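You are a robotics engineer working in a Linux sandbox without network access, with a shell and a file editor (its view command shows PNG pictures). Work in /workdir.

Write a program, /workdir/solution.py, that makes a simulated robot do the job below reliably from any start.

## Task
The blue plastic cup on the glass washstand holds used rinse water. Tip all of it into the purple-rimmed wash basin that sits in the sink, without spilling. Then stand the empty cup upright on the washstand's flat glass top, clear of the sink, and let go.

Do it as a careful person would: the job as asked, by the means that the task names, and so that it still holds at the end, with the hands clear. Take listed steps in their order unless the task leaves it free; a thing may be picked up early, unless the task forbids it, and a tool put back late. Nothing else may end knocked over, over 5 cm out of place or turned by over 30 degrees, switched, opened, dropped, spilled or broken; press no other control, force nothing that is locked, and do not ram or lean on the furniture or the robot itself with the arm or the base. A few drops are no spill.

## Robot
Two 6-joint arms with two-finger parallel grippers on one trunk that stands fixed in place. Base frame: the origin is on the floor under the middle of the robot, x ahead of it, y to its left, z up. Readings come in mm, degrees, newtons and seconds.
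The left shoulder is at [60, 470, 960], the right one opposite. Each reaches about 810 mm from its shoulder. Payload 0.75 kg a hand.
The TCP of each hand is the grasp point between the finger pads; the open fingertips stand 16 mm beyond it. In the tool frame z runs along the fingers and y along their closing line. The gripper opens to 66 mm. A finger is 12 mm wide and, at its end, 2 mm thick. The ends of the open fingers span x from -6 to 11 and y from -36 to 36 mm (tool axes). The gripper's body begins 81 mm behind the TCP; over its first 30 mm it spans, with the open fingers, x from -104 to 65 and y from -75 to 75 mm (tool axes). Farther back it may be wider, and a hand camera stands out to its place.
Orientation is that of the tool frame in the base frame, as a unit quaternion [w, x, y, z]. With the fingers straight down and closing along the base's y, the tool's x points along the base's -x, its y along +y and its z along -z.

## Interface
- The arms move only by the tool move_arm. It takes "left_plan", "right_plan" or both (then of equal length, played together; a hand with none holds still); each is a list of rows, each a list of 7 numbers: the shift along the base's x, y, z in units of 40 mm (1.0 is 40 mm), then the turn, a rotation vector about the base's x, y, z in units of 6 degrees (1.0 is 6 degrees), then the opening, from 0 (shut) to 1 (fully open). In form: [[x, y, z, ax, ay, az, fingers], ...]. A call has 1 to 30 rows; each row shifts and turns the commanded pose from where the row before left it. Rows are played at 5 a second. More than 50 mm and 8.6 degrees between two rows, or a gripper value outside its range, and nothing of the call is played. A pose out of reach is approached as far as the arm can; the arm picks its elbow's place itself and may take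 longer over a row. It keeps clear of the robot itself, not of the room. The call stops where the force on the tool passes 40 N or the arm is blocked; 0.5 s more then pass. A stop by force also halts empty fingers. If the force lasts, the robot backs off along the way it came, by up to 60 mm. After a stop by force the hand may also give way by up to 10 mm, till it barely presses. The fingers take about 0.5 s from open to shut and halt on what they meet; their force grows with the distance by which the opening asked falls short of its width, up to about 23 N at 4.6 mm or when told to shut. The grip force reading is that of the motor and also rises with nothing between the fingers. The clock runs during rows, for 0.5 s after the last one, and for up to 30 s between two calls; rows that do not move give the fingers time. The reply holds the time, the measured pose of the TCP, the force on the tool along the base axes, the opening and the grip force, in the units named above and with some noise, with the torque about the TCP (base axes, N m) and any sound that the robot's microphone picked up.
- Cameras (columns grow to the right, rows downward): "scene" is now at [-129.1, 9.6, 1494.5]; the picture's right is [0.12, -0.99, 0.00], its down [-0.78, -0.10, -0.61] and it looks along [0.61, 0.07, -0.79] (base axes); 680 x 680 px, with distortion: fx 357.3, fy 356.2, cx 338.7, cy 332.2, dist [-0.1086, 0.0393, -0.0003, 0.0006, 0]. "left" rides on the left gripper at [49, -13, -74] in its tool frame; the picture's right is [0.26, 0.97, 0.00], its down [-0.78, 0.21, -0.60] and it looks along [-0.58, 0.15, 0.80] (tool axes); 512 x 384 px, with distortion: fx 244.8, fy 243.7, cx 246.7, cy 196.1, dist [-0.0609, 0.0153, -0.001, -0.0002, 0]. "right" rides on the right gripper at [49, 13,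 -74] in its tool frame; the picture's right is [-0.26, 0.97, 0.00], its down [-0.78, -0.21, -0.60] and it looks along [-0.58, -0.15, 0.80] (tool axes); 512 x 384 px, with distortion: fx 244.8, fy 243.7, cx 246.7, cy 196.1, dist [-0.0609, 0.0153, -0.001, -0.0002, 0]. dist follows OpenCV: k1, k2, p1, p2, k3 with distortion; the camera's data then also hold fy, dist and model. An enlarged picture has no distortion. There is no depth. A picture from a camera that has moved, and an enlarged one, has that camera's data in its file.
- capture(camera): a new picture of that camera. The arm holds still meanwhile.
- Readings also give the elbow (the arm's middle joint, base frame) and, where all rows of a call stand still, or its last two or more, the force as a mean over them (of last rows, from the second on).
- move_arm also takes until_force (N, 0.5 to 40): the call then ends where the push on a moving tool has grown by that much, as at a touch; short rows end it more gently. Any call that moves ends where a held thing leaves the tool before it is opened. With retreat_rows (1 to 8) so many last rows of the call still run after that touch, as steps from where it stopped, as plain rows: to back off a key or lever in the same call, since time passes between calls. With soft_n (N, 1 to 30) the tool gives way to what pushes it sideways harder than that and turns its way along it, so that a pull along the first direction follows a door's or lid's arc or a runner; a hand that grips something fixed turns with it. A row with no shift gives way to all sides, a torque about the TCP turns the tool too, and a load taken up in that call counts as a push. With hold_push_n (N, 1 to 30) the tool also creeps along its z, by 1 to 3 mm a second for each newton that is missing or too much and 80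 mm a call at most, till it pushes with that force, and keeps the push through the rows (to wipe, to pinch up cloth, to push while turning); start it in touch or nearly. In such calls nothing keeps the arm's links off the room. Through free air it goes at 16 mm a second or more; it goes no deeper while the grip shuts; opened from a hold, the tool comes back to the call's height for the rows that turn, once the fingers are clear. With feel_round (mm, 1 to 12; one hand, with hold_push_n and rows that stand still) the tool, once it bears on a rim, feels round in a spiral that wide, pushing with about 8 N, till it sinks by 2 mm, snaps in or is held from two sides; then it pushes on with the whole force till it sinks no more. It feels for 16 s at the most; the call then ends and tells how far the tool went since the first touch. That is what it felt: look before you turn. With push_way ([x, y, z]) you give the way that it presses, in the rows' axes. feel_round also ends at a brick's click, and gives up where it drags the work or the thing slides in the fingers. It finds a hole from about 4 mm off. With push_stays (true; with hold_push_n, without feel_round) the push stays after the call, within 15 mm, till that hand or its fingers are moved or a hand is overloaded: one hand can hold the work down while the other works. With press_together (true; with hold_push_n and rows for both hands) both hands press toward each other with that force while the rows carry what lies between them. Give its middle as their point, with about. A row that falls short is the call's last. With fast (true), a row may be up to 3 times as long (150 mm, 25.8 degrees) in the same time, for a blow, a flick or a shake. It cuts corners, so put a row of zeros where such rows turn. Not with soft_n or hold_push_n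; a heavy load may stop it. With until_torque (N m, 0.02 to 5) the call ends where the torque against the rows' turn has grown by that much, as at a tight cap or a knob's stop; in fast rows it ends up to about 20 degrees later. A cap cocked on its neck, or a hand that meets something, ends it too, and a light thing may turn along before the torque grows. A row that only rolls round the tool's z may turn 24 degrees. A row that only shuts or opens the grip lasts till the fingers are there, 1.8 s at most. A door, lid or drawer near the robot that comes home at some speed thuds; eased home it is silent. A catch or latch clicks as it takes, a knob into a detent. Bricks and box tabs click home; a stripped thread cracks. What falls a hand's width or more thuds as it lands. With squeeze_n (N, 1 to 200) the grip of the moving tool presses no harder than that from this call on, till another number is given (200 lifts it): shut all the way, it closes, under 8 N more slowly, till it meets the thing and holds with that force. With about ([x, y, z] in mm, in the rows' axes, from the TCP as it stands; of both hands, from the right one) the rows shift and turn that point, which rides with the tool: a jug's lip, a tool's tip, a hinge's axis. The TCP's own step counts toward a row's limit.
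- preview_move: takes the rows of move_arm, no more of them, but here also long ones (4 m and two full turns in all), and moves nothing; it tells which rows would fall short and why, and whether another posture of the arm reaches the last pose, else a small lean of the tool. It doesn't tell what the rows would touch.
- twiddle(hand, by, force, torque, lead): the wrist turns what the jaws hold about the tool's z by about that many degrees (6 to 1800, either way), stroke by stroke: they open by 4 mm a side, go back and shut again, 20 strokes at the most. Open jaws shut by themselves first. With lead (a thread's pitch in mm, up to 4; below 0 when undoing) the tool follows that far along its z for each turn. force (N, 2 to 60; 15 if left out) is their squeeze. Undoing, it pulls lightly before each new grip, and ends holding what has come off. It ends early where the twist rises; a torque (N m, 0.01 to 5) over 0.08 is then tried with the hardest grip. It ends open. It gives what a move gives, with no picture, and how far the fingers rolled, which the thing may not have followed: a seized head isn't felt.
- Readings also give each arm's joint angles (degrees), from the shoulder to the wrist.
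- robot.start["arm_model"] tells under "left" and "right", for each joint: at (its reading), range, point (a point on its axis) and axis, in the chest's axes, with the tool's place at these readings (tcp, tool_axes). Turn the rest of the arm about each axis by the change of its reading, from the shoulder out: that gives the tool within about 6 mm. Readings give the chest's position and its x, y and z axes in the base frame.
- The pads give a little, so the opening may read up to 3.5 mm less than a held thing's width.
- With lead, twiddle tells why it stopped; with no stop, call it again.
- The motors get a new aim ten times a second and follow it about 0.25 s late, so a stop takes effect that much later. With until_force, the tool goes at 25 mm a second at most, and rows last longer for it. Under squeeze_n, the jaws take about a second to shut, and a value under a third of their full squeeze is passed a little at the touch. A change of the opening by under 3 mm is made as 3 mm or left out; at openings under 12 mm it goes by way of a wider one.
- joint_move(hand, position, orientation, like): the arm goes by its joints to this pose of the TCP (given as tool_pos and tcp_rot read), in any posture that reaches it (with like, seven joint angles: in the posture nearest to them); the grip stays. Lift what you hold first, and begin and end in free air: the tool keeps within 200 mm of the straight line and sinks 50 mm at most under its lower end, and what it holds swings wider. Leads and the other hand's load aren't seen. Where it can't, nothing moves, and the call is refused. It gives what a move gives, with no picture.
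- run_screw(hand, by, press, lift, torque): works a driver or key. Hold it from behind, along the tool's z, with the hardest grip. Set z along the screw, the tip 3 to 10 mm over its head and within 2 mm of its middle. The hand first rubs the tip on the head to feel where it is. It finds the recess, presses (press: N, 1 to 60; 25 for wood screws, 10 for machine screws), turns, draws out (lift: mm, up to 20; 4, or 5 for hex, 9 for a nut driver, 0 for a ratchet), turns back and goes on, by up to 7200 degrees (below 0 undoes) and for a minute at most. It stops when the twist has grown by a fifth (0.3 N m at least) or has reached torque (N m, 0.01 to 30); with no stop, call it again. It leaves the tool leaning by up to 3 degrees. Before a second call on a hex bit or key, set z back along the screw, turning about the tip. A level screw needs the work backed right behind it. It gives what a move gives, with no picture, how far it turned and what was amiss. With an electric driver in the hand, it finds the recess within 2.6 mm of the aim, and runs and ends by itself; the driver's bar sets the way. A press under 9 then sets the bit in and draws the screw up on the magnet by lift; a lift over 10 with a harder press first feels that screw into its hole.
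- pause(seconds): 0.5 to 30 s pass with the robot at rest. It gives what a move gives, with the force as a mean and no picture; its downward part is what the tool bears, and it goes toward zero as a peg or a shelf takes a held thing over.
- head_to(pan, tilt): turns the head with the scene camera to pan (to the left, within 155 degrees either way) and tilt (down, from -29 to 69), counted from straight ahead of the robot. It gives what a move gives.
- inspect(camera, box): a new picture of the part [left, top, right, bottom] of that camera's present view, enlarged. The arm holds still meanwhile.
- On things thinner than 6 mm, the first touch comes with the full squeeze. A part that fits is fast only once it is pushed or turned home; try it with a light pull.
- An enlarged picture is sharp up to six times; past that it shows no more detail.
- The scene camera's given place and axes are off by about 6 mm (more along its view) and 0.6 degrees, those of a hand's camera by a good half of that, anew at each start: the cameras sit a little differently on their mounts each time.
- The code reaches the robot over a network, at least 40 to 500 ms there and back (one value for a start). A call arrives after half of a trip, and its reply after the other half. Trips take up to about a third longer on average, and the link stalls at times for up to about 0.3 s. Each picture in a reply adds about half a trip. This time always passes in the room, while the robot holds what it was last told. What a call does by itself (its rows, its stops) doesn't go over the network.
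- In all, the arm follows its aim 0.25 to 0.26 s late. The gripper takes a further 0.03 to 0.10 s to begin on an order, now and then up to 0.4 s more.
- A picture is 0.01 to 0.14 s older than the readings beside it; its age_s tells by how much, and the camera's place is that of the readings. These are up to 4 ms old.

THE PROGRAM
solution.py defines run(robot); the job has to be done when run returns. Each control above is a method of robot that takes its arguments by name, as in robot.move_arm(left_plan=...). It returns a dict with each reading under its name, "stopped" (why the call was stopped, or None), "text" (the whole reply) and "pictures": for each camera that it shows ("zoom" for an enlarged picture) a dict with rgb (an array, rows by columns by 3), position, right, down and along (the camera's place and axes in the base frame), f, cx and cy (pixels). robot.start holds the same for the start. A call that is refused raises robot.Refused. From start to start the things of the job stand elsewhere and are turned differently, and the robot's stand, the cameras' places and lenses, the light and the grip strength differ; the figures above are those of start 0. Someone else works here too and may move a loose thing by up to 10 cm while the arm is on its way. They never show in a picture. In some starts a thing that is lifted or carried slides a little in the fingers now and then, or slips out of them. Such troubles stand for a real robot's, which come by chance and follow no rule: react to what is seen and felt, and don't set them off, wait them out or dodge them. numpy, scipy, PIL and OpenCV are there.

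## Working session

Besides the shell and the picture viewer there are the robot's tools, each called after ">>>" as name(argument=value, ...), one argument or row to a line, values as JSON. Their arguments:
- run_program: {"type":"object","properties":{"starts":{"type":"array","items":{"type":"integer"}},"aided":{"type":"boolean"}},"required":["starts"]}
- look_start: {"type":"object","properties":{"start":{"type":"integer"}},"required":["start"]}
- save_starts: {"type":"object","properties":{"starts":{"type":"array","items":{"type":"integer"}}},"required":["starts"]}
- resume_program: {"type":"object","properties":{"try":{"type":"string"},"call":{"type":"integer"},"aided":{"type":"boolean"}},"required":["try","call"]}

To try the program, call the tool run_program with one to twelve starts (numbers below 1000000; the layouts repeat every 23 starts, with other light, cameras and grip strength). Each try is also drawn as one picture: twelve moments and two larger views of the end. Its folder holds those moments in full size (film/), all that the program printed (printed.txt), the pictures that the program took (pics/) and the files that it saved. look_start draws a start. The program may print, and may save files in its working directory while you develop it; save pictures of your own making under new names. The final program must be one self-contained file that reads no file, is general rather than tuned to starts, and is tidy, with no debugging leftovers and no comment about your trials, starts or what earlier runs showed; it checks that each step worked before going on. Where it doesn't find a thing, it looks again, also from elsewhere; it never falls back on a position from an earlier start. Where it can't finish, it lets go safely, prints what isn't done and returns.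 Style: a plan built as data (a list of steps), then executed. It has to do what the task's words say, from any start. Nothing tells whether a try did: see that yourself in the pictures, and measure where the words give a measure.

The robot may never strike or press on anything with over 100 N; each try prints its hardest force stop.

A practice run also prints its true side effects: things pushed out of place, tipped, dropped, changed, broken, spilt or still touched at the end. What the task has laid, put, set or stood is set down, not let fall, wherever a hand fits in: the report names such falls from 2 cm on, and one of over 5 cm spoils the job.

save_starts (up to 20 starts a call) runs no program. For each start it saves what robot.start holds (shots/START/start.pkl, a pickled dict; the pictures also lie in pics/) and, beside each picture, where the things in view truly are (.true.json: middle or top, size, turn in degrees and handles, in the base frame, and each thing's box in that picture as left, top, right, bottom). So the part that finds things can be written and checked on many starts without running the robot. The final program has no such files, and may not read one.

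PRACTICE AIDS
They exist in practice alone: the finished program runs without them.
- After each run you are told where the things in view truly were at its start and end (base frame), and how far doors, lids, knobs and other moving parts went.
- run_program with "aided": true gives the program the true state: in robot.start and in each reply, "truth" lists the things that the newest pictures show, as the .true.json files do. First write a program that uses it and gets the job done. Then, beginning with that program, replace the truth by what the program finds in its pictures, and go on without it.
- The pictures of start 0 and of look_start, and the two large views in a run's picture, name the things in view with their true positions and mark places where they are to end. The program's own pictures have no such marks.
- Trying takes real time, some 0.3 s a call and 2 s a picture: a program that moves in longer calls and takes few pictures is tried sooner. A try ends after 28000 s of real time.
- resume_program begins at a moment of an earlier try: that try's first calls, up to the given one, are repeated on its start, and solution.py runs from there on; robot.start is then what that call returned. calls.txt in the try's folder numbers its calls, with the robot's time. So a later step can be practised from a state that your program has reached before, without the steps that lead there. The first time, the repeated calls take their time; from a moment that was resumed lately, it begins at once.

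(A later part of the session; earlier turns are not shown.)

>>> save_starts(
  starts=[20,21,22,23,24,30,53,76,46,47,48,49,50,51,52,54,55,56],
)

```text
shots/20: start.pkl, pics/000_scene.true.json, pics/000_right.true.json, pics/000_left.true.json
shots/21: start.pkl, pics/000_scene.true.json, pics/000_right.true.json, pics/000_left.true.json
shots/22: start.pkl, pics/000_scene.true.json, pics/000_right.true.json, pics/000_left.true.json
shots/23: start.pkl, pics/000_scene.true.json, pics/000_right.true.json, pics/000_left.true.json
shots/24: start.pkl, pics/000_scene.true.json, pics/000_right.true.json, pics/000_left.true.json
shots/30: start.pkl, pics/000_scene.true.json, pics/000_right.true.json, pics/000_left.true.json
shots/53: start.pkl, pics/000_scene.true.json, pics/000_right.true.json, pics/000_left.true.json
shots/76: start.pkl, pics/000_scene.true.json, pics/000_right.true.json, pics/000_left.true.json
shots/46: start.pkl, pics/000_scene.true.json, pics/000_right.true.json, pics/000_left.true.json
shots/47: start.pkl, pics/000_scene.true.json, pics/000_right.true.json, pics/000_left.true.json
shots/48: start.pkl, pics/000_scene.true.json, pics/000_right.true.json, pics/000_left.true.json
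shots/49: start.pkl, pics/000_scene.true.json, pics/000_right.true.json, pics/000_left.true.json
shots/50: start.pkl, pics/000_scene.true.json, pics/000_right.true.json, pics/000_left.true.json
shots/51: start.pkl, pics/000_scene.true.json, pics/000_right.true.json, pics/000_left.true.json
shots/52: start.pkl, pics/000_scene.true.json, pics/000_right.true.json, pics/000_left.true.json
shots/54: start.pkl, pics/000_scene.true.json, pics/000_right.true.json, pics/000_left.true.json
shots/55: start.pkl, pics/000_scene.true.json, pics/000_right.true.json, pics/000_left.true.json
shots/56: start.pkl, pics/000_scene.true.json, pics/000_right.true.json, pics/000_left.true.json
```

```bash
cd /workdir; mkdir -p dev out; cat > dev/mont.py <<'E'
import pickle,sys,numpy as np,cv2
def mont(ims,cols,size=None):
    if size: ims=[cv2.resize(i,size,interpolation=cv2.INTER_AREA) for i in ims]
    while len(ims)%cols: ims.append(np.zeros_like(ims[0]))
    return np.vstack([np.hstack(ims[i:i+cols]) for i in range(0,len(ims),cols)])
if __name__=='__main__':
    ims=[]
    for i in map(int,sys.argv[2:]):
        s=pickle.load(open(f'shots/{i}/start.pkl','rb'))
        im=s['pictures']['scene']['rgb'][100:480,120:540,::-1].copy()
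        cv2.putText(im,str(i),(5,20),0,0.7,(0,255,255),2)
        ims.append(im)
    cv2.imwrite(sys.argv[1],mont(ims,4))
E
python3 dev/mont.py out/m1.png 0 1 2 3 4 5 6 7 8 9 10 11; python3 dev/mont.py out/m2.png 12 13 14 15 16 17 18 19
```

```text
(no output)
```

View /workdir/out/m1.png

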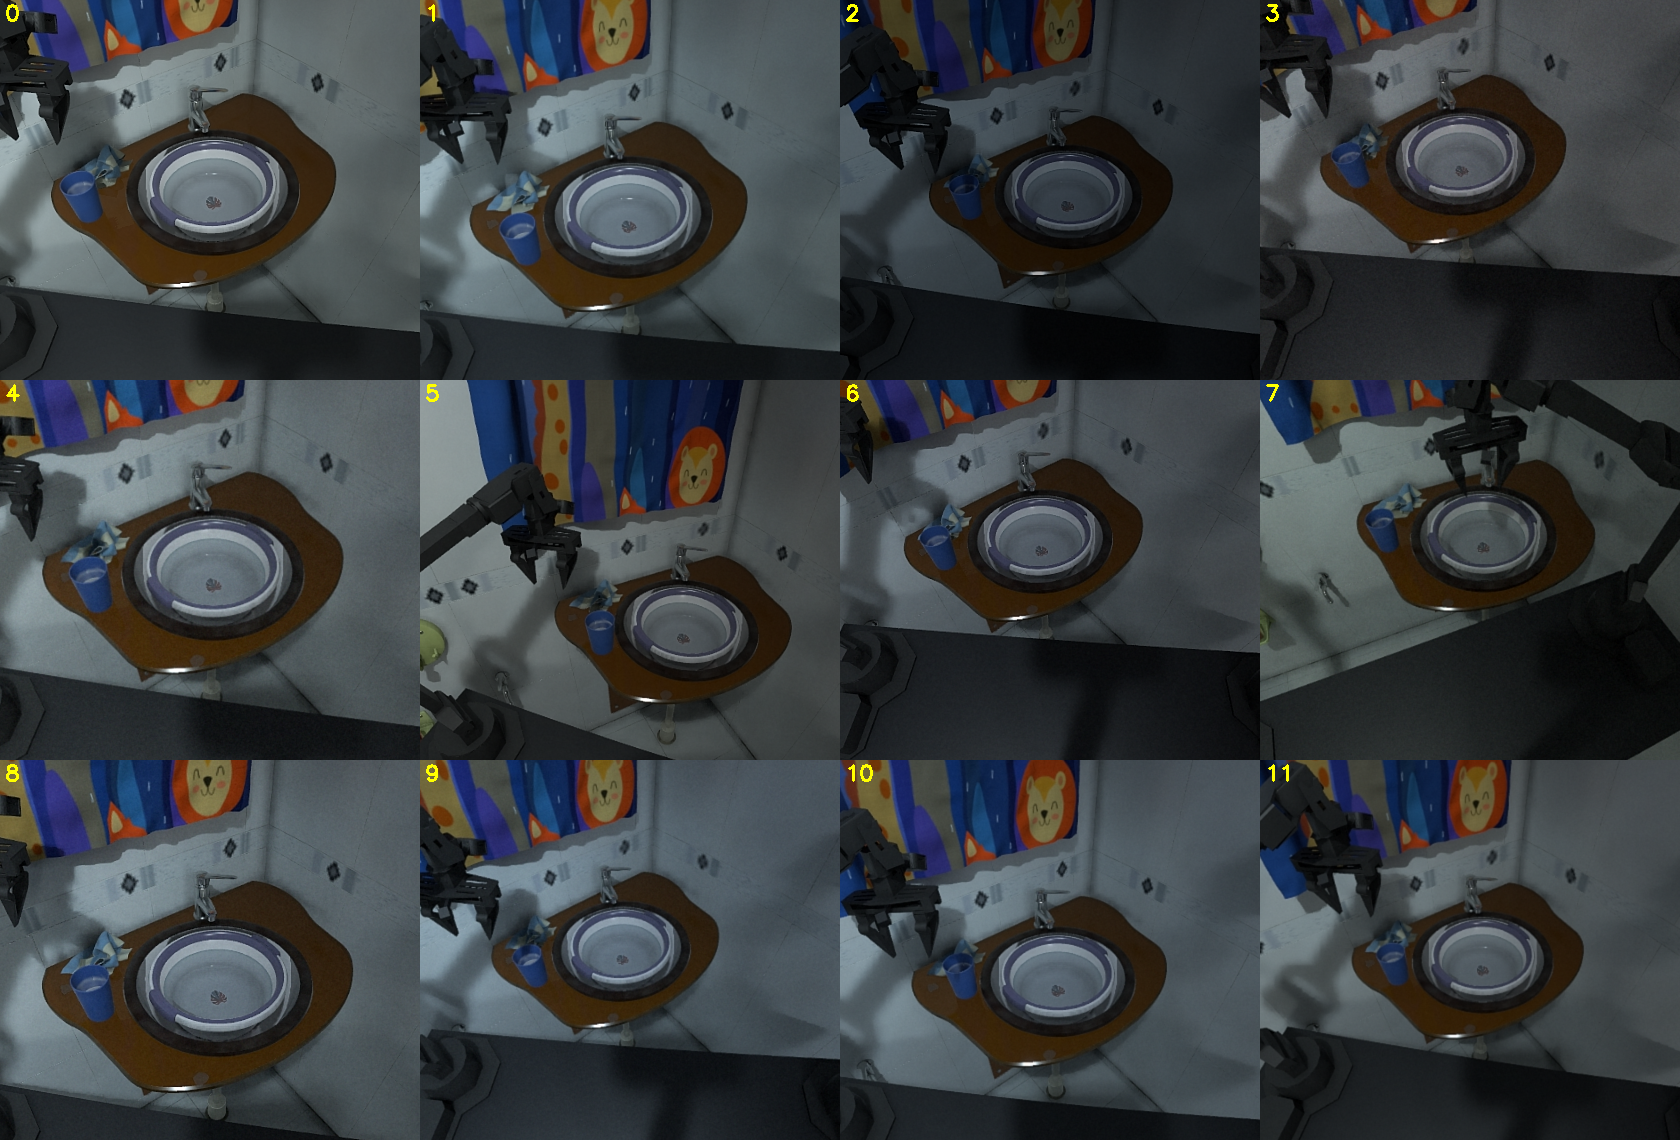

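```bash
cd /workdir; python3 -c "
import pickle,json,os,numpy as np
for i in sorted(map(int,os.listdir('shots'))):
    s=pickle.load(open(f'shots/{i}/start.pkl','rb'))
    t={o['name']:o for o in json.load(open(f'shots/{i}/pics/000_scene.true.json'))['things']}
    c=t['plastic cup'];b=t['purple-rimmed wash basin'];w=t['amber glass washstand']
    a=np.radians(w['yaw']);R=np.array([[np.cos(a),np.sin(a)],[-np.sin(a),np.cos(a)]])
    rel=R@(np.array(c['centre'][:2])-b['centre'][:2])
    print(i,i%23, 'L',s['left_tool_pos'],'R', s['right_tool_pos'],'cup',c['centre'],c['size'],'bas',b['centre'],w['yaw'],'rel',rel.round(),np.hypot(*rel).round(),'f',s['pictures']['scene']['f'],s['pictures']['left']['f'])
"; python3 dev/mont.py out/m2.png 12 13 14 15 16 17 18 19 20 21 22 30
```

```text
0 0 L [256.9, 331.0, 1194.3] R [300.3, -469.9, 1158.2] cup [364.0, 377.0, 930.0] [74.0, 72.0, 100.0] bas [486.0, 107.0, 846.0] -45.0 rel [-277.  105.] 296.0 f 357.3 244.8
1 1 L [331.8, 344.1, 1146.5] R [300.5, -470.1, 1158.7] cup [319.0, 312.0, 930.0] [74.0, 72.0, 100.0] bas [486.0, 107.0, 846.0] -45.0 rel [-263.   27.] 264.0 f 351.5 244.8
2 2 L [272.2, 318.3, 1147.1] R [300.7, -470.2, 1158.5] cup [402.0, 318.0, 930.0] [74.0, 72.0, 100.0] bas [522.0, 72.0, 846.0] -45.0 rel [-259.   89.] 274.0 f 314.9 244.8
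3 3 L [264.5, 324.8, 1192.5] R [300.3, -470.4, 1158.1] cup [378.0, 371.0, 930.0] [74.0, 72.0, 100.0] bas [486.0, 107.0, 846.0] -45.0 rel [-263.  110.] 285.0 f 300.9 244.8
4 4 L [257.7, 381.9, 1146.4] R [300.4, -469.9, 1158.3] cup [342.0, 332.0, 930.0] [74.0, 72.0, 100.0] bas [486.0, 107.0, 846.0] -45.0 rel [-261.   57.] 267.0 f 382.4 244.8
5 5 L [314.1, 363.3, 1147.1] R [300.8, -469.6, 1158.7] cup [394.0, 301.0, 930.0] [74.0, 72.0, 100.0] bas [557.0, 107.0, 846.0] -45.0 rel [-252.   22.] 253.0 f 314.2 244.8
6 6 L [265.8, 388.7, 1218.7] R [300.3, -469.8, 1158.4] cup [366.0, 354.0, 930.0] [74.0, 72.0, 100.0] bas [486.0, 107.0, 846.0] -45.0 rel [-260.   90.] 275.0 f 295.7 244.8
7 7 L [300.3, 469.9, 1157.6] R [290.1, -203.6, 1146.2] cup [481.0, -4.0, 930.0] [74.0, 72.0, 100.0] bas [420.0, -268.0, 846.0] -90.0 rel [-264.   61.] 271.0 f 288.0 244.8
8 8 L [269.3, 394.5, 1186.0] R [300.7, -469.5, 1158.2] cup [354.0, 334.0, 930.0] [74.0, 72.0, 100.0] bas [486.0, 107.0, 846.0] -45.0 rel [-254.   67.] 263.0 f 388.3 244.8
9 9 L [237.3, 345.1, 1147.5] R [300.2, -470.1, 1158.3] cup [337.0, 326.0, 930.0] [74.0, 72.0, 100.0] bas [486.0, 107.0, 846.0] -45.0 rel [-260.   49.] 265.0 f 282.8 244.8
10 10 L [288.8, 302.4, 1146.5] R [300.2, -470.1, 1158.4] cup [435.0, 303.0, 930.0] [74.0, 72.0, 100.0] bas [522.0, 72.0, 846.0] -45.0 rel [-225.  102.] 247.0 f 327.0 244.8
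11 11 L [273.2, 317.6, 1187.1] R [300.1, -469.8, 1158.3] cup [362.0, 328.0, 930.0] [74.0, 72.0, 100.0] bas [486.0, 107.0, 846.0] -45.0 rel [-244.   69.] 253.0 f 291.7 244.8
12 12 L [331.1, 328.2, 1146.9] R [300.1, -470.6, 1158.3] cup [414.0, 301.0, 930.0] [74.0, 72.0, 100.0] bas [557.0, 107.0, 846.0] -45.0 rel [-238.   36.] 241.0 f 358.0 244.8
13 13 L [364.5, 381.3, 1147.1] R [300.5, -470.4, 1158.2] cup [416.0, 322.0, 930.0] [74.0, 72.0, 100.0] bas [522.0, 72.0, 846.0] -45.0 rel [-252.  102.] 272.0 f 394.1 244.8
14 14 L [308.0, 326.9, 1147.1] R [300.3, -470.5, 1158.7] cup [370.0, 276.0, 930.0] [74.0, 72.0, 100.0] bas [522.0, 72.0, 846.0] -45.0 rel [-252.   37.] 254.0 f 284.4 244.8
15 15 L [281.3, 342.6, 1146.9] R [300.2, -470.0, 1158.4] cup [345.0, 318.0, 930.0] [74.0, 72.0, 100.0] bas [486.0, 107.0, 846.0] -45.0 rel [-249.   49.] 254.0 f 380.1 244.8
16 16 L [281.4, 310.5, 1146.7] R [300.8, -470.6, 1158.2] cup [358.0, 315.0, 930.0] [74.0, 72.0, 100.0] bas [486.0, 107.0, 846.0] -45.0 rel [-238.   57.] 244.0 f 350.3 244.8
17 17 L [283.3, 308.1, 1146.8] R [300.5, -469.8, 1158.3] cup [349.0, 269.0, 930.0] [74.0, 72.0, 100.0] bas [522.0, 72.0, 846.0] -45.0 rel [-262.   17.] 262.0 f 346.1 244.8
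18 18 L [258.8, 329.0, 1147.2] R [300.4, -469.8, 1158.6] cup [359.0, 332.0, 930.0] [74.0, 72.0, 100.0] bas [486.0, 107.0, 846.0] -45.0 rel [-249.   69.] 258.0 f 289.8 244.8
19 19 L [324.0, 423.3, 1175.3] R [300.4, -470.2, 1157.8] cup [344.0, 323.0, 930.0] [74.0, 72.0, 100.0] bas [486.0, 107.0, 846.0] -45.0 rel [-253.   52.] 258.0 f 317.2 244.8
20 20 L [297.6, 356.3, 1183.4] R [300.7, -470.3, 1158.1] cup [358.0, 371.0, 930.0] [74.0, 72.0, 100.0] bas [486.0, 107.0, 846.0] -45.0 rel [-277.   96.] 293.0 f 284.9 244.8
21 21 L [307.1, 383.3, 1146.7] R [300.9, -470.0, 1158.5] cup [363.0, 323.0, 930.0] [74.0, 72.0, 100.0] bas [486.0, 107.0, 846.0] -45.0 rel [-240.   66.] 249.0 f 320.7 244.8
22 22 L [266.6, 322.8, 1147.3] R [300.5, -469.9, 1158.7] cup [419.0, 332.0, 930.0] [74.0, 72.0, 100.0] bas [522.0, 72.0, 846.0] -45.0 rel [-257.  111.] 280.0 f 345.6 244.8
23 0 L [354.6, 415.8, 1146.6] R [300.5, -470.0, 1158.2] cup [364.0, 377.0, 930.0] [74.0, 72.0, 100.0] bas [486.0, 107.0, 846.0] -45.0 rel [-277.  105.] 296.0 f 366.3 244.8
24 1 L [281.5, 309.9, 1146.6] R [300.3, -470.2, 1158.7] cup [319.0, 312.0, 930.0] [74.0, 72.0, 100.0] bas [486.0, 107.0, 846.0] -45.0 rel [-263.   27.] 264.0 f 344.8 244.8
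30 7 L [300.6, 469.9, 1157.9] R [299.1, -293.1, 1146.9] cup [481.0, -4.0, 930.0] [74.0, 72.0, 100.0] bas [420.0, -268.0, 846.0] -90.0 rel [-264.   61.] 271.0 f 323.6 244.8
46 0 L [281.1, 421.1, 1147.0] R [300.2, -469.8, 1158.2] cup [364.0, 377.0, 930.0] [74.0, 72.0, 100.0] bas [486.0, 107.0, 846.0] -45.0 rel [-277.  105.] 296.0 f 333.4 244.8
47 1 L [315.8, 406.2, 1146.7] R [300.2, -470.3, 1158.7] cup [319.0, 312.0, 930.0] [74.0, 72.0, 100.0] bas [486.0, 107.0, 846.0] -45.0 rel [-263.   27.] 264.0 f 389.1 244.8
48 2 L [311.6, 280.0, 1146.8] R [300.7, -470.0, 1158.6] cup [402.0, 318.0, 930.0] [74.0, 72.0, 100.0] bas [522.0, 72.0, 846.0] -45.0 rel [-259.   89.] 274.0 f 290.7 244.8
49 3 L [280.8, 310.7, 1146.7] R [300.5, -470.4, 1158.1] cup [378.0, 371.0, 930.0] [74.0, 72.0, 100.0] bas [486.0, 107.0, 846.0] -45.0 rel [-263.  110.] 285.0 f 295.4 244.8
50 4 L [353.3, 413.9, 1146.2] R [300.6, -469.8, 1158.3] cup [342.0, 332.0, 930.0] [74.0, 72.0, 100.0] bas [486.0, 107.0, 846.0] -45.0 rel [-261.   57.] 267.0 f 345.0 244.8
51 5 L [318.7, 352.7, 1147.3] R [300.7, -469.7, 1158.7] cup [394.0, 301.0, 930.0] [74.0, 72.0, 100.0] bas [557.0, 107.0, 846.0] -45.0 rel [-252.   22.] 253.0 f 369.3 244.8
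52 6 L [292.5, 299.0, 1146.8] R [300.4, -469.6, 1158.4] cup [366.0, 354.0, 930.0] [74.0, 72.0, 100.0] bas [486.0, 107.0, 846.0] -45.0 rel [-260.   90.] 275.0 f 366.1 244.8
53 7 L [300.5, 469.9, 1157.7] R [282.4, -214.5, 1146.4] cup [481.0, -4.0, 930.0] [74.0, 72.0, 100.0] bas [420.0, -268.0, 846.0] -90.0 rel [-264.   61.] 271.0 f 303.8 244.8
54 8 L [303.3, 393.7, 1146.8] R [300.8, -469.7, 1158.3] cup [354.0, 334.0, 930.0] [74.0, 72.0, 100.0] bas [486.0, 107.0, 846.0] -45.0 rel [-254.   67.] 263.0 f 351.1 244.8
55 9 L [287.4, 304.6, 1193.2] R [300.3, -470.0, 1158.2] cup [337.0, 326.0, 930.0] [74.0, 72.0, 100.0] bas [486.0, 107.0, 846.0] -45.0 rel [-260.   49.] 265.0 f 387.8 244.8
56 10 L [282.1, 308.6, 1146.7] R [300.5, -470.0, 1158.3] cup [435.0, 303.0, 930.0] [74.0, 72.0, 100.0] bas [522.0, 72.0, 846.0] -45.0 rel [-225.  102.] 247.0 f 320.3 244.8
76 7 L [300.4, 469.7, 1157.7] R [276.4, -222.5, 1146.5] cup [481.0, -4.0, 930.0] [74.0, 72.0, 100.0] bas [420.0, -268.0, 846.0] -90.0 rel [-264.   61.] 271.0 f 307.8 244.8
```

View /workdir/out/m2.png

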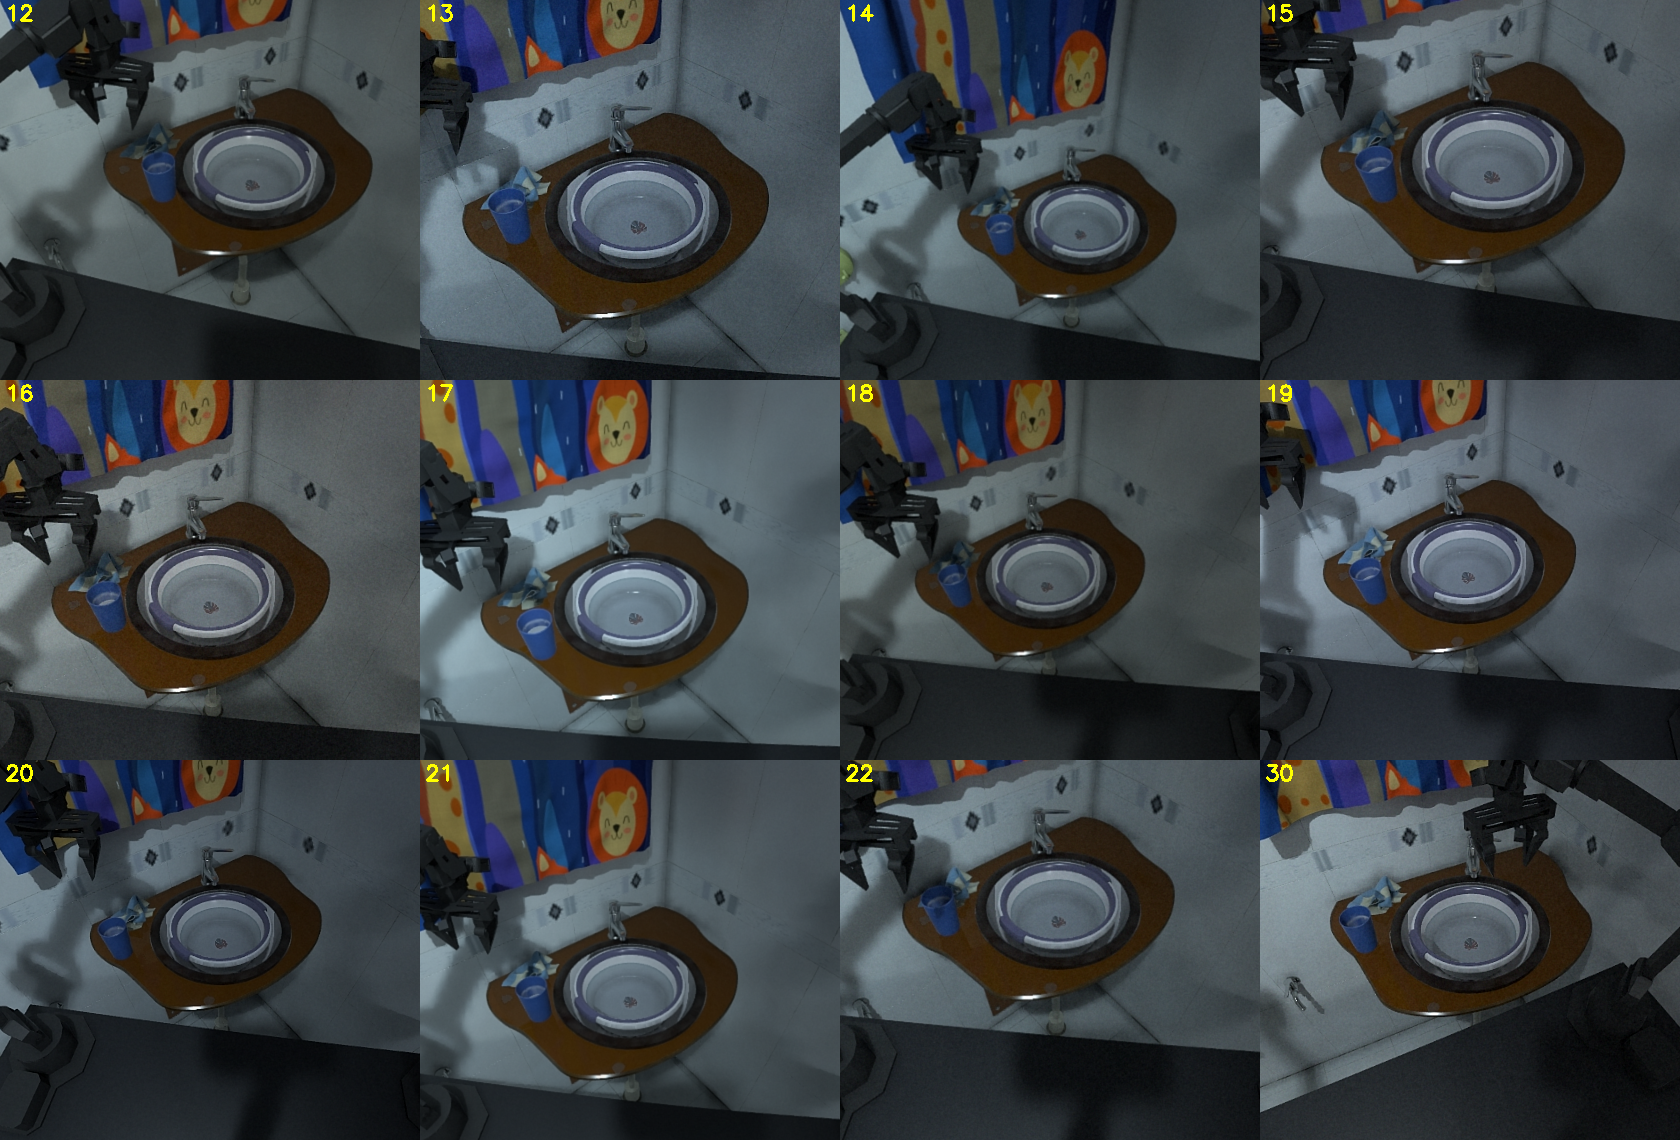

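>>> look_start(
  start=7,
)

```text
time: 0.0
left_tool_pos: [300.3, 469.9, 1157.6]
left_tcp_rot: [-0.004, -0.001, 1.0, 0.001]
left_force: [-0.1, 0.7, -0.9]
left_ft_torque: [0.01, -0.02, -0.02]
left_opening: 66.0
left_finger_force: 0.0
left_joint angles: [0.0, -19.3, 0.0, 90.9, -0.1, 108.9, 0.1]
left_elbow: [17.0, 469.8, 1263.0]
right_tool_pos: [290.1, -203.6, 1146.2]
right_tcp_rot: [-0.003, 0.001, 1.0, -0.005]
right_force: [0.3, 0.7, -0.5]
right_ft_torque: [0.05, -0.01, 0.04]
right_opening: 66.0
right_finger_force: 0.0
right_joint angles: [49.2, 1.5, 0.0, 71.6, 0.0, 107.6, 49.2]
right_elbow: [104.1, -419.0, 1258.0]
chest position: [0.0, 0.0, 960.2]
chest axes: [[1.0, -0.0002, 0.0], [0.0002, 1.0, 0.0], [0.0, 0.0, 1.0]]
head pan, tilt: [-22.4, 60.4]
pictures: runs/003_start7/pics/000_scene.png, runs/003_start7/pics/000_right.png, runs/003_start7/pics/000_left.png
```

View /workdir/runs/003_start7/pics/000_scene.png

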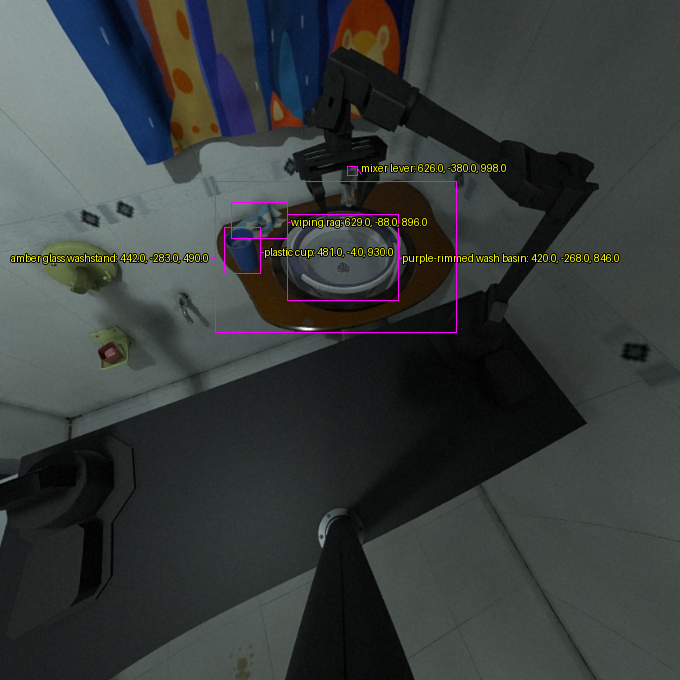

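```bash
cd /workdir; cat > solution.py <<'E'
import pickle
def run(robot):
    print(robot.start.get('truth'))
    out=[]
    for cam,box in [('scene',[150,240,265,355]),('scene',[160,160,470,470]),('scene',[60,90,220,250]),('left',[200,100,320,210]),('scene',[270,170,384,284])]:
        r=robot.inspect(camera=cam,box=box)
        print(r['text'])
        p=r['pictures']
        for k in p: print(k,{a:(b if a!='rgb' else b.shape) for a,b in p[k].items()})
        out.append(r)
    r=robot.move_arm(left_plan=[[0,0,0,0,0,0,1]]*2)
    print(r['text']); print(r.keys(), r['pictures'].keys())
    r=robot.preview_move(left_plan=[[0,0,-3,0,-8,0,1],[0,0,-3,0,-8,0,1]])
    print(r)
    pickle.dump(out,open('zooms.pkl','wb'))
E
```

```text
(no output)
```

>>> run_program(
  starts=[0],
  aided=true,
)

```text
start 0: the program ran to its end; ended at 3 s after 7 calls; force stops 0; side effects: none; picture: runs/004_start0/film.png
truly, at the start (base frame, mm): plastic cup middle [364.0, 377.0, 930.0], turned 59.0 degrees; purple-rimmed wash basin middle [486.0, 107.0, 846.0], turned -42.0 degrees; amber glass washstand middle [512.0, 113.0, 490.0], turned -45.0 degrees; wiping rag middle [507.0, 383.0, 896.0], its own corners [[447.0, 468.0, 881.0], [431.0, 391.0, 890.0], [551.0, 327.0, 887.0], [537.0, 367.0, 883.0]], 38% lying open; animal print curtain middle [590.0, 324.0, 1465.0], its own corners [[341.0, 540.0, 1137.0], [836.0, 89.0, 1131.0], [849.0, 62.0, 1800.0], [356.0, 554.0, 1800.0]], 5% lying open
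truly, at the end (base frame, mm): plastic cup middle [364.0, 377.0, 930.0], turned 59.0 degrees; purple-rimmed wash basin middle [486.0, 107.0, 846.0], turned -42.0 degrees; amber glass washstand middle [512.0, 113.0, 490.0], turned -45.0 degrees; wiping rag middle [507.0, 383.0, 896.0], its own corners [[447.0, 468.0, 881.0], [431.0, 391.0, 890.0], [551.0, 327.0, 887.0], [537.0, 367.0, 883.0]], 38% lying open; animal print curtain middle [590.0, 324.0, 1465.0], its own corners [[341.0, 540.0, 1137.0], [836.0, 89.0, 1131.0], [849.0, 62.0, 1800.0], [356.0, 554.0, 1800.0]], 5% lying open
[-0.004, -0.002, 1.0, 0.0]
right_force: [-0.2, -0.1, -2.2]
right_mean force: [-0.56, 0.35, -1.37]
right_ft_torque: [-0.06, -0.24, -0.03]
right_opening: 65.9
right_finger_force: 0.0
right_joint angles: [0.0, -19.2, 0.0, 90.8, 0.1, 109.0, -0.2]
right_elbow: [18.0, -470.0, 1263.0]
left joints allow a turn about the tool's z of: [210.0, -140.0]
chest position: [-0.2, -0.1, 959.9]
chest axes: [[1.0, 0.0, 0.0], [0.0, 1.0, 0.0], [0.0, 0.0, 1.0]]
head pan, tilt: [7.0, 52.2]
dict_keys(['stopped', 'text', 'time', 'left_tool_pos', 'left_tcp_rot', 'left_force', 'left_mean force', 'left_ft_torque', 'left_opening', 'left_finger_force', 'left_joint angles', 'left_elbow', 'right_tool_pos', 'right_tcp_rot', 'right_force', 'right_mean force', 'right_ft_torque', 'right_opening', 'right_finger_force', 'right_joint angles', 'right_elbow', "left joints allow a turn about the tool's z of", 'chest position', 'chest axes', 'head pan, tilt', 'truth', 'pictures']) dict_keys([])
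{'stopped': None, 'text': 'left hand would fall short: row 2 (row 2: joint 6 at its end (1 is at the shoulder); short by 4.0 mm and 1.0 degrees; another posture of the arm reaches the last pose)', 'left hand would fall short': 'row 2 (row 2: joint 6 at its end (1 is at the shoulder); short by 4.0 mm and 1.0 degrees; another posture of the arm reaches the last pose)', 'truth': [{'name': 'plastic cup', 'centre': [364.0, 377.0, 930.0], 'size': [74.0, 72.0, 100.0], 'yaw': 59.0, 'tilt': 0, 'foot_top_z': [880.0, 980.0]}, {'name': 'purple-rimmed wash basin', 'centre': [486.0, 107.0, 846.0], 'size': [320.0, 307.0, 116.0], 'yaw': -42.0, 'tilt': 0, 'foot_top_z': [788.0, 904.0], 'handles': [[371.0, 211.0, 898.0], [602.0, 4.0, 898.0]]}, {'name': 'amber glass washstand', 'centre': [512.0, 113.0, 490.0], 'size': [711.0, 526.0, 780.0], 'yaw': -45.0, 'tilt': 0, 'foot_top_z': [100.0, 880.0]}, {'name': 'wiping rag', 'centre': [507.0, 383.0, 896.0], 'corners': [[572.0, 413.0, 880.0], [447.0, 468.0, 881.0], [431.0, 391.0, 890.0], [551.0, 327.0, 887.0]], 'top_z': 934.0, 'own_corners': [[447.0, 468.0, 881.0], [431.0, 391.0, 890.0], [551.0, 327.0, 887.0], [537.0, 367.0, 883.0]], 'lies_open': 0.38}, {'name': 'animal print curtain', 'centre': [590.0, 324.0, 1465.0], 'corners': [[854.0, 76.0, 1559.0], [358.0, 563.0, 1698.0], [341.0, 542.0, 1168.0], [849.0, 62.0, 1800.0]], 'top_z': 1800.0, 'own_corners': [[341.0, 540.0, 1137.0], [836.0, 89.0, 1131.0], [849.0, 62.0, 1800.0], [356.0, 554.0, 1800.0]], 'lies_open': 0.05}], 'pictures': {}}
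```

```bash
cd /workdir; ls -R runs/004_start0; cat runs/004_start0/calls.txt; grep -n zoom runs/004_start0/printed.txt | head
```

```text
runs/004_start0:
calls.txt
film
film.png
pics
printed.txt
solution.py
zooms.pkl

runs/004_start0/film:
00_0s.png
01_0s.png
02_0s.png
03_0s.png
04_0s.png
05_0s.png
06_3s.png
07_3s.png
08_3s.png
09_3s.png
10_3s.png
11_3s.png

runs/004_start0/pics:
000_left.json
000_left.png
000_right.json
000_right.png
000_scene.json
000_scene.png
001_zoom.json
001_zoom.png
002_zoom.json
002_zoom.png
003_zoom.json
003_zoom.png
004_zoom.json
004_zoom.png
005_zoom.json
005_zoom.png
1 0.2 s inspect
2 0.5 s inspect
3 0.8 s inspect
4 1.2 s inspect
5 1.5 s inspect
6 2.8 s move_arm
7 3.1 s preview_move
3:zoom {'position': array([-129.1,    9.6, 1494.5]), 'right': array([ 0.1223, -0.9925,  0.    ]), 'down': array([-0.7847, -0.0967, -0.6124]), 'along': array([ 0.6078,  0.0749, -0.7906]), 'f': 1997.0, 'cx': 1094.0, 'cy': 542.0, 'age_s': 0.127, 'rgb': (680, 680, 3)}
5:zoom {'position': array([-129.1,    9.6, 1494.5]), 'right': array([ 0.1222, -0.9925,  0.    ]), 'down': array([-0.7847, -0.0966, -0.6124]), 'along': array([ 0.6078,  0.0749, -0.7906]), 'f': 746.9, 'cx': 393.7, 'cy': 378.6, 'age_s': 0.124, 'rgb': (680, 680, 3)}
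7:zoom {'position': array([-129.1,    9.6, 1494.5]), 'right': array([ 0.1222, -0.9925,  0.    ]), 'down': array([-0.7847, -0.0966, -0.6124]), 'along': array([ 0.6078,  0.0749, -0.7906]), 'f': 1344.5, 'cx': 1134.7, 'cy': 991.8, 'age_s': 0.12, 'rgb': (680, 680, 3)}
9:zoom {'position': array([ 208.6,  318.4, 1269.5]), 'right': array([-0.2553,  0.9668,  0.0076]), 'down': array([0.7801, 0.2013, 0.5924]), 'along': array([ 0.5713,  0.1571, -0.8056]), 'f': 840.9, 'cx': 209.3, 'cy': 335.7, 'age_s': 0.131, 'rgb': (384, 512, 3)}
11:zoom {'position': array([-129.1,    9.6, 1494.5]), 'right': array([ 0.1222, -0.9925,  0.    ]), 'down': array([-0.7847, -0.0966, -0.6124]), 'along': array([ 0.6078,  0.0749, -0.7906]), 'f': 2051.4, 'cx': 409.3, 'cy': 958.2, 'age_s': 0.11, 'rgb': (680, 680, 3)}
```

```bash
cd /workdir; python3 -c "
import cv2,sys
sys.path.insert(0,'dev')
from mont import mont
ims=[cv2.imread(f'runs/004_start0/pics/00{i}_zoom.png') for i in (1,2,3,4)]
ims[3]=cv2.copyMakeBorder(ims[3],0,680-384,0,680-512,0)
cv2.imwrite('out/a.png',mont(ims,2))"
```

```text
(no output)
```

View /workdir/out/a.png

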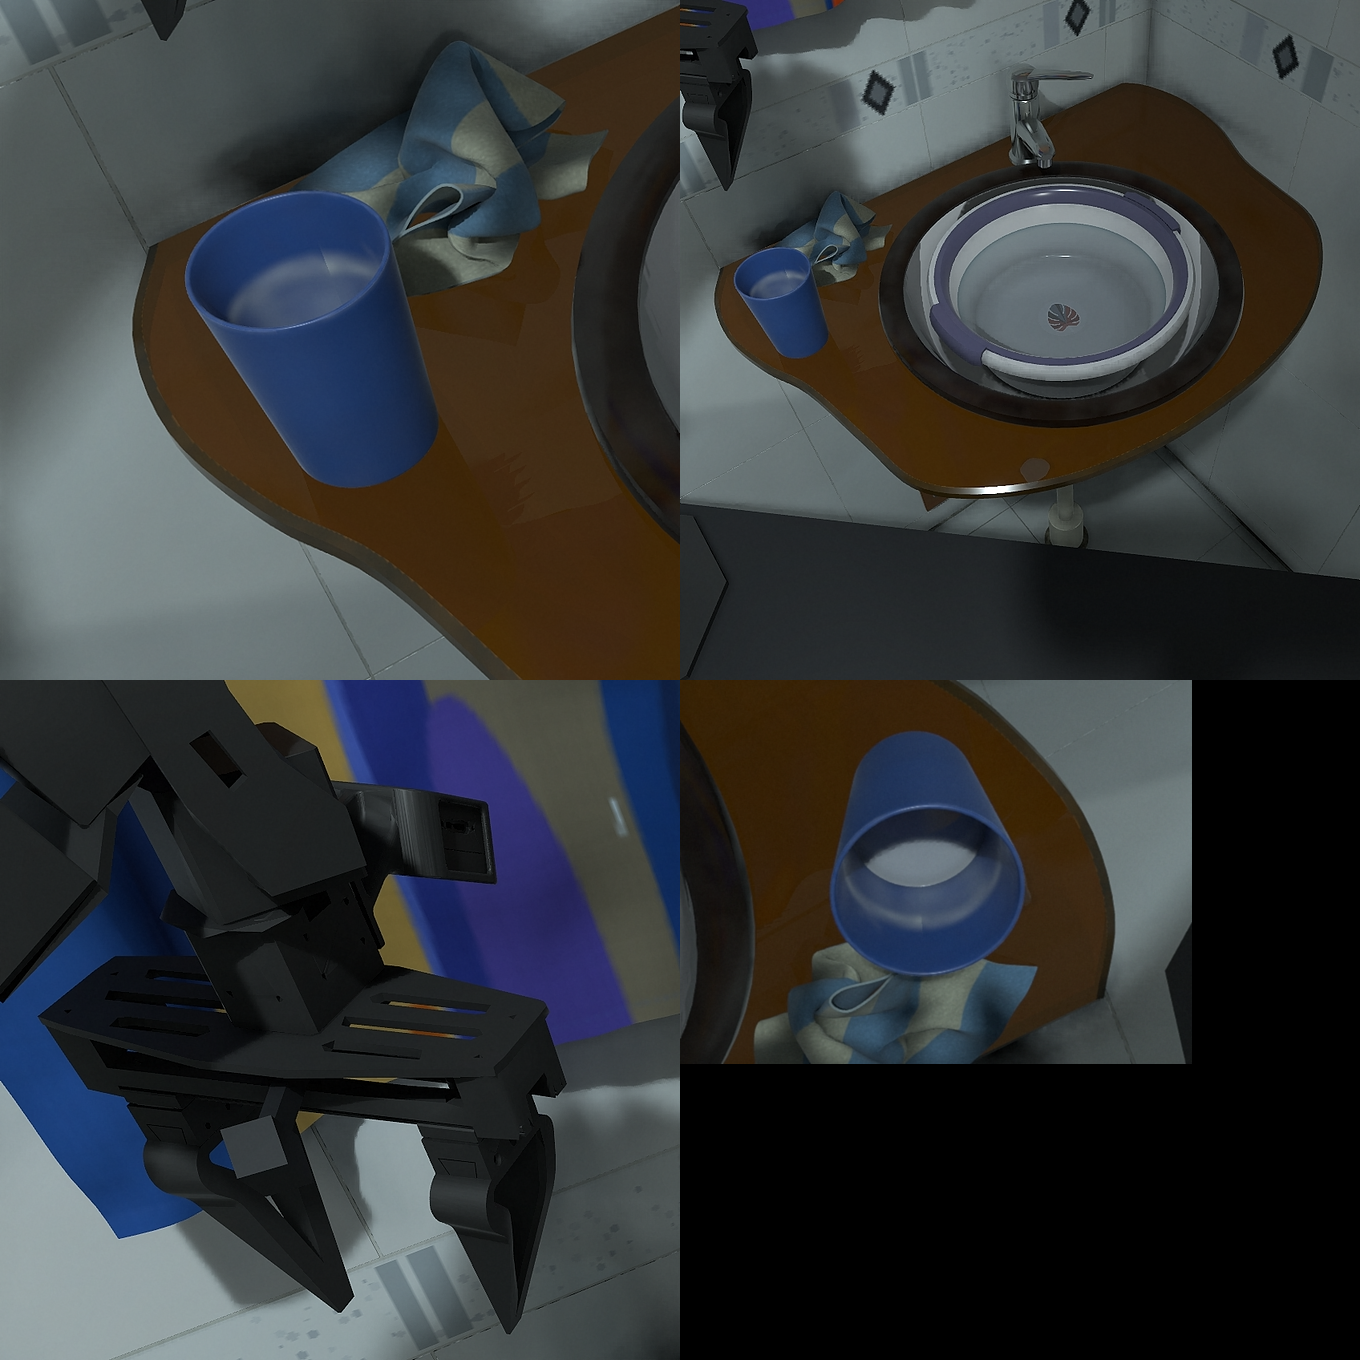

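View /workdir/runs/004_start0/film.png

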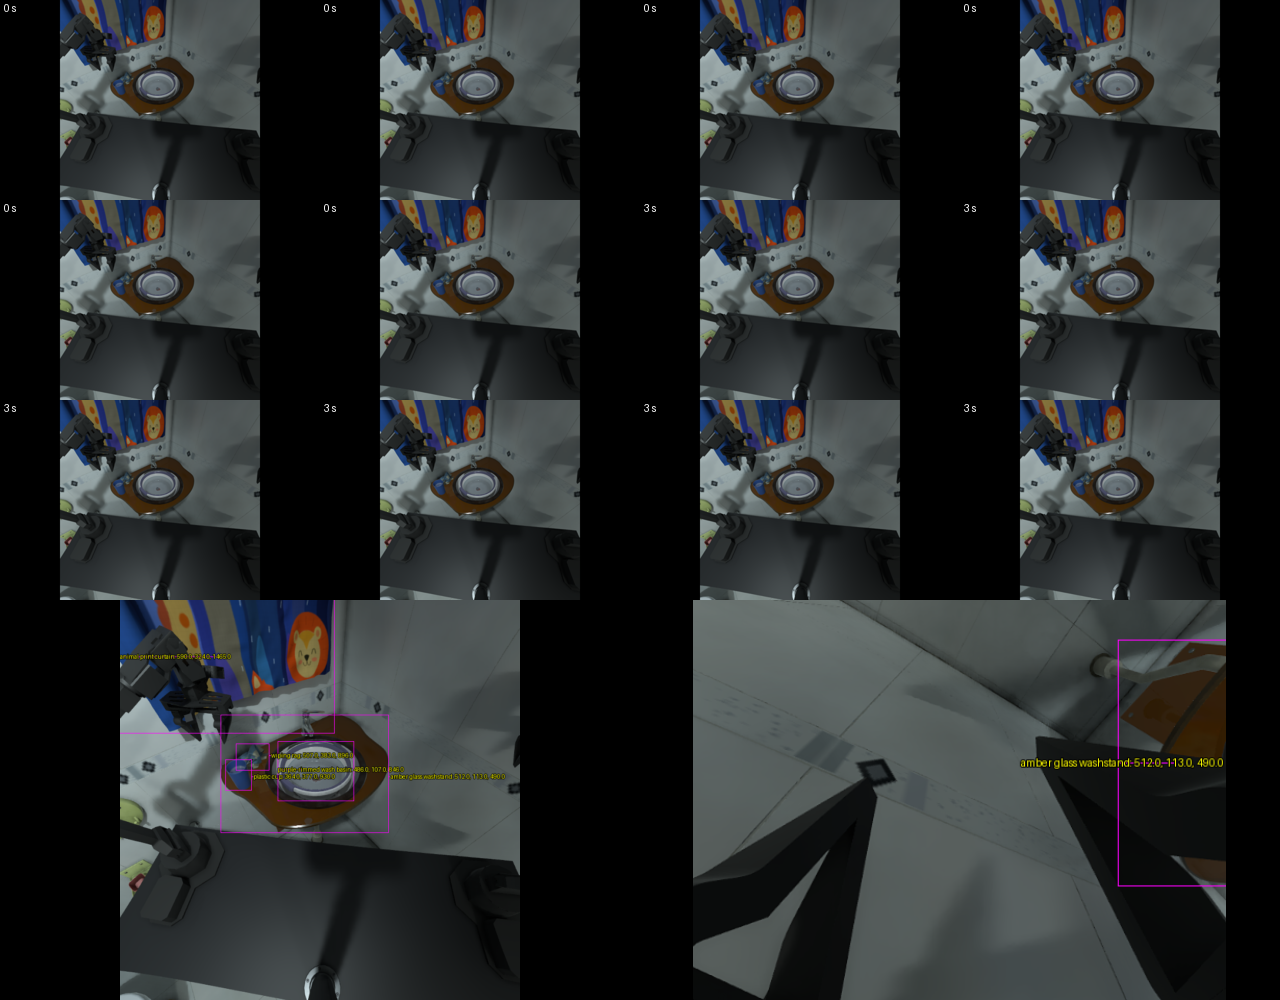

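```bash
cd /workdir; cat > dev/cupfit0.py <<'E'
import pickle,numpy as np,cv2
from scipy.optimize import least_squares
Z=pickle.load(open('runs/004_start0/zooms.pkl','rb'))
def proj(p,P):
    d=P-p['position']; z=d@p['along']
    return np.stack([p['cx']+p['f']*(d@p['right'])/z,p['cy']+p['f']*(d@p['down'])/z],-1)
p=Z[0]['pictures']['zoom']
im=p['rgb'].astype(float)
b=im[...,2]/(im[...,1]+1); r=im[...,2]/(im[...,0]+1)
m=((b>1.45)&(r>1.9)).astype(np.uint8)
cs,_=cv2.findContours(m,cv2.RETR_EXTERNAL,cv2.CHAIN_APPROX_NONE)
c=max(cs,key=cv2.contourArea)[:,0].astype(float)
t=np.linspace(0,2*np.pi,200,endpoint=False)
def hull(x):
    P=np.vstack([np.c_[x[0]+r*np.cos(t),x[1]+r*np.sin(t),np.full_like(t,z)] for r,z in((x[2],880),(x[3],x[4]))])
    return cv2.convexHull(proj(p,P).astype(np.float32))
def res(x):
    h=hull(x)
    return np.array([cv2.pointPolygonTest(h,(float(a),float(b)),True) for a,b in c[::4]])-0.5
s=least_squares(res,[364,377,28,37,980],loss='soft_l1',diff_step=1e-4)
print(s.x,np.abs(s.fun).mean())
o=p['rgb'][...,::-1].copy()
o=cv2.resize(o,None,fx=2,fy=2)
cv2.polylines(o,[(hull(s.x)*2+.5).astype(int)],True,(0,255,255),1)
cv2.imwrite('out/a.png',o[300:1050,300:1000])
print(np.round(s.fun,1))
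E
python3 dev/cupfit0.py
```

```text
[360.00301473 366.77448725  25.29456169  34.86769934 981.85711595] 1.4164765216003135
[-1.4  1.5  1.4  1.1  1.7  2.2  1.6  1.9  2.1  2.2  3.1  2.   2.7  2.3
 -0.   1.8  0.3  0.5 -0.3  0.6  0.4  0.1  0.4  0.6  0.5  0.3 -0.2 -0.3
 -0.7 -0.6 -0.8 -0.5 -0.5 -0.8 -1.5 -1.5 -1.8 -2.6 -2.6 -2.1 -2.9 -3.1
 -3.7 -3.8 -4.3 -4.8 -3.7 -2.9 -1.2  0.4  2.6  4.9  7.1  3.7  2.9  3.7
  3.7  3.2  1.8  1.2  1.5  2.3  2.3  2.3  1.5  0.1  0.9  0.9  1.8  1.2
  0.6  1.5  0.9  0.4 -0.2  0.1  0.1  0.3  0.3 -0.2 -1.6 -0.5 -0.2  0.3
  0.3 -1.1 -0.2 -0.8 -0.8  0.  -1.4 -1.9 -1.1 -0.8 -1.6 -1.6 -1.5 -1.1
 -1.1 -0.6 -0.3 -0.4  0.3  0.8  1.1  1.1  1.   0.7  1.2  1.5  0.6  0.5
  0.3  0.8  0.2  0.3  0.2 -0.2  0.1 -0.  -0.4 -0.5 -0.8 -1.8 -2.4 -2.6
 -3.1 -3.2 -3.6 -2.5 -2.9 -1.5 -2.4 -2.4 -1.4 -0.2 -1.1 -0.2  0.1  0.6
  0.9  2.1  1.1  1.1  1.2  1.2  1.4  1.5  1.5  0.5  2.   1.3  1.3  0.3
  0.4  1.3 -0.6  0.4  0.4  0.4  0.7 -0.   1.   0.  -0.9  0.1  0.1  1.3
  0.3  0.4  1.4  2.3  2.4  2.4  1.4  1.4  3.4  0.5  0.  -1.9 -2.9 -3.8
 -3.8 -3.8 -3.9 -3.5 -3.5 -2.4 -2.6 -2.6 -1.7 -1.8 -1.5 -1.5 -1.7 -1.3
 -1.  -0.9 -0.9 -0.2 -0.6 -0.1  1.2  0.5 -1.5]
```

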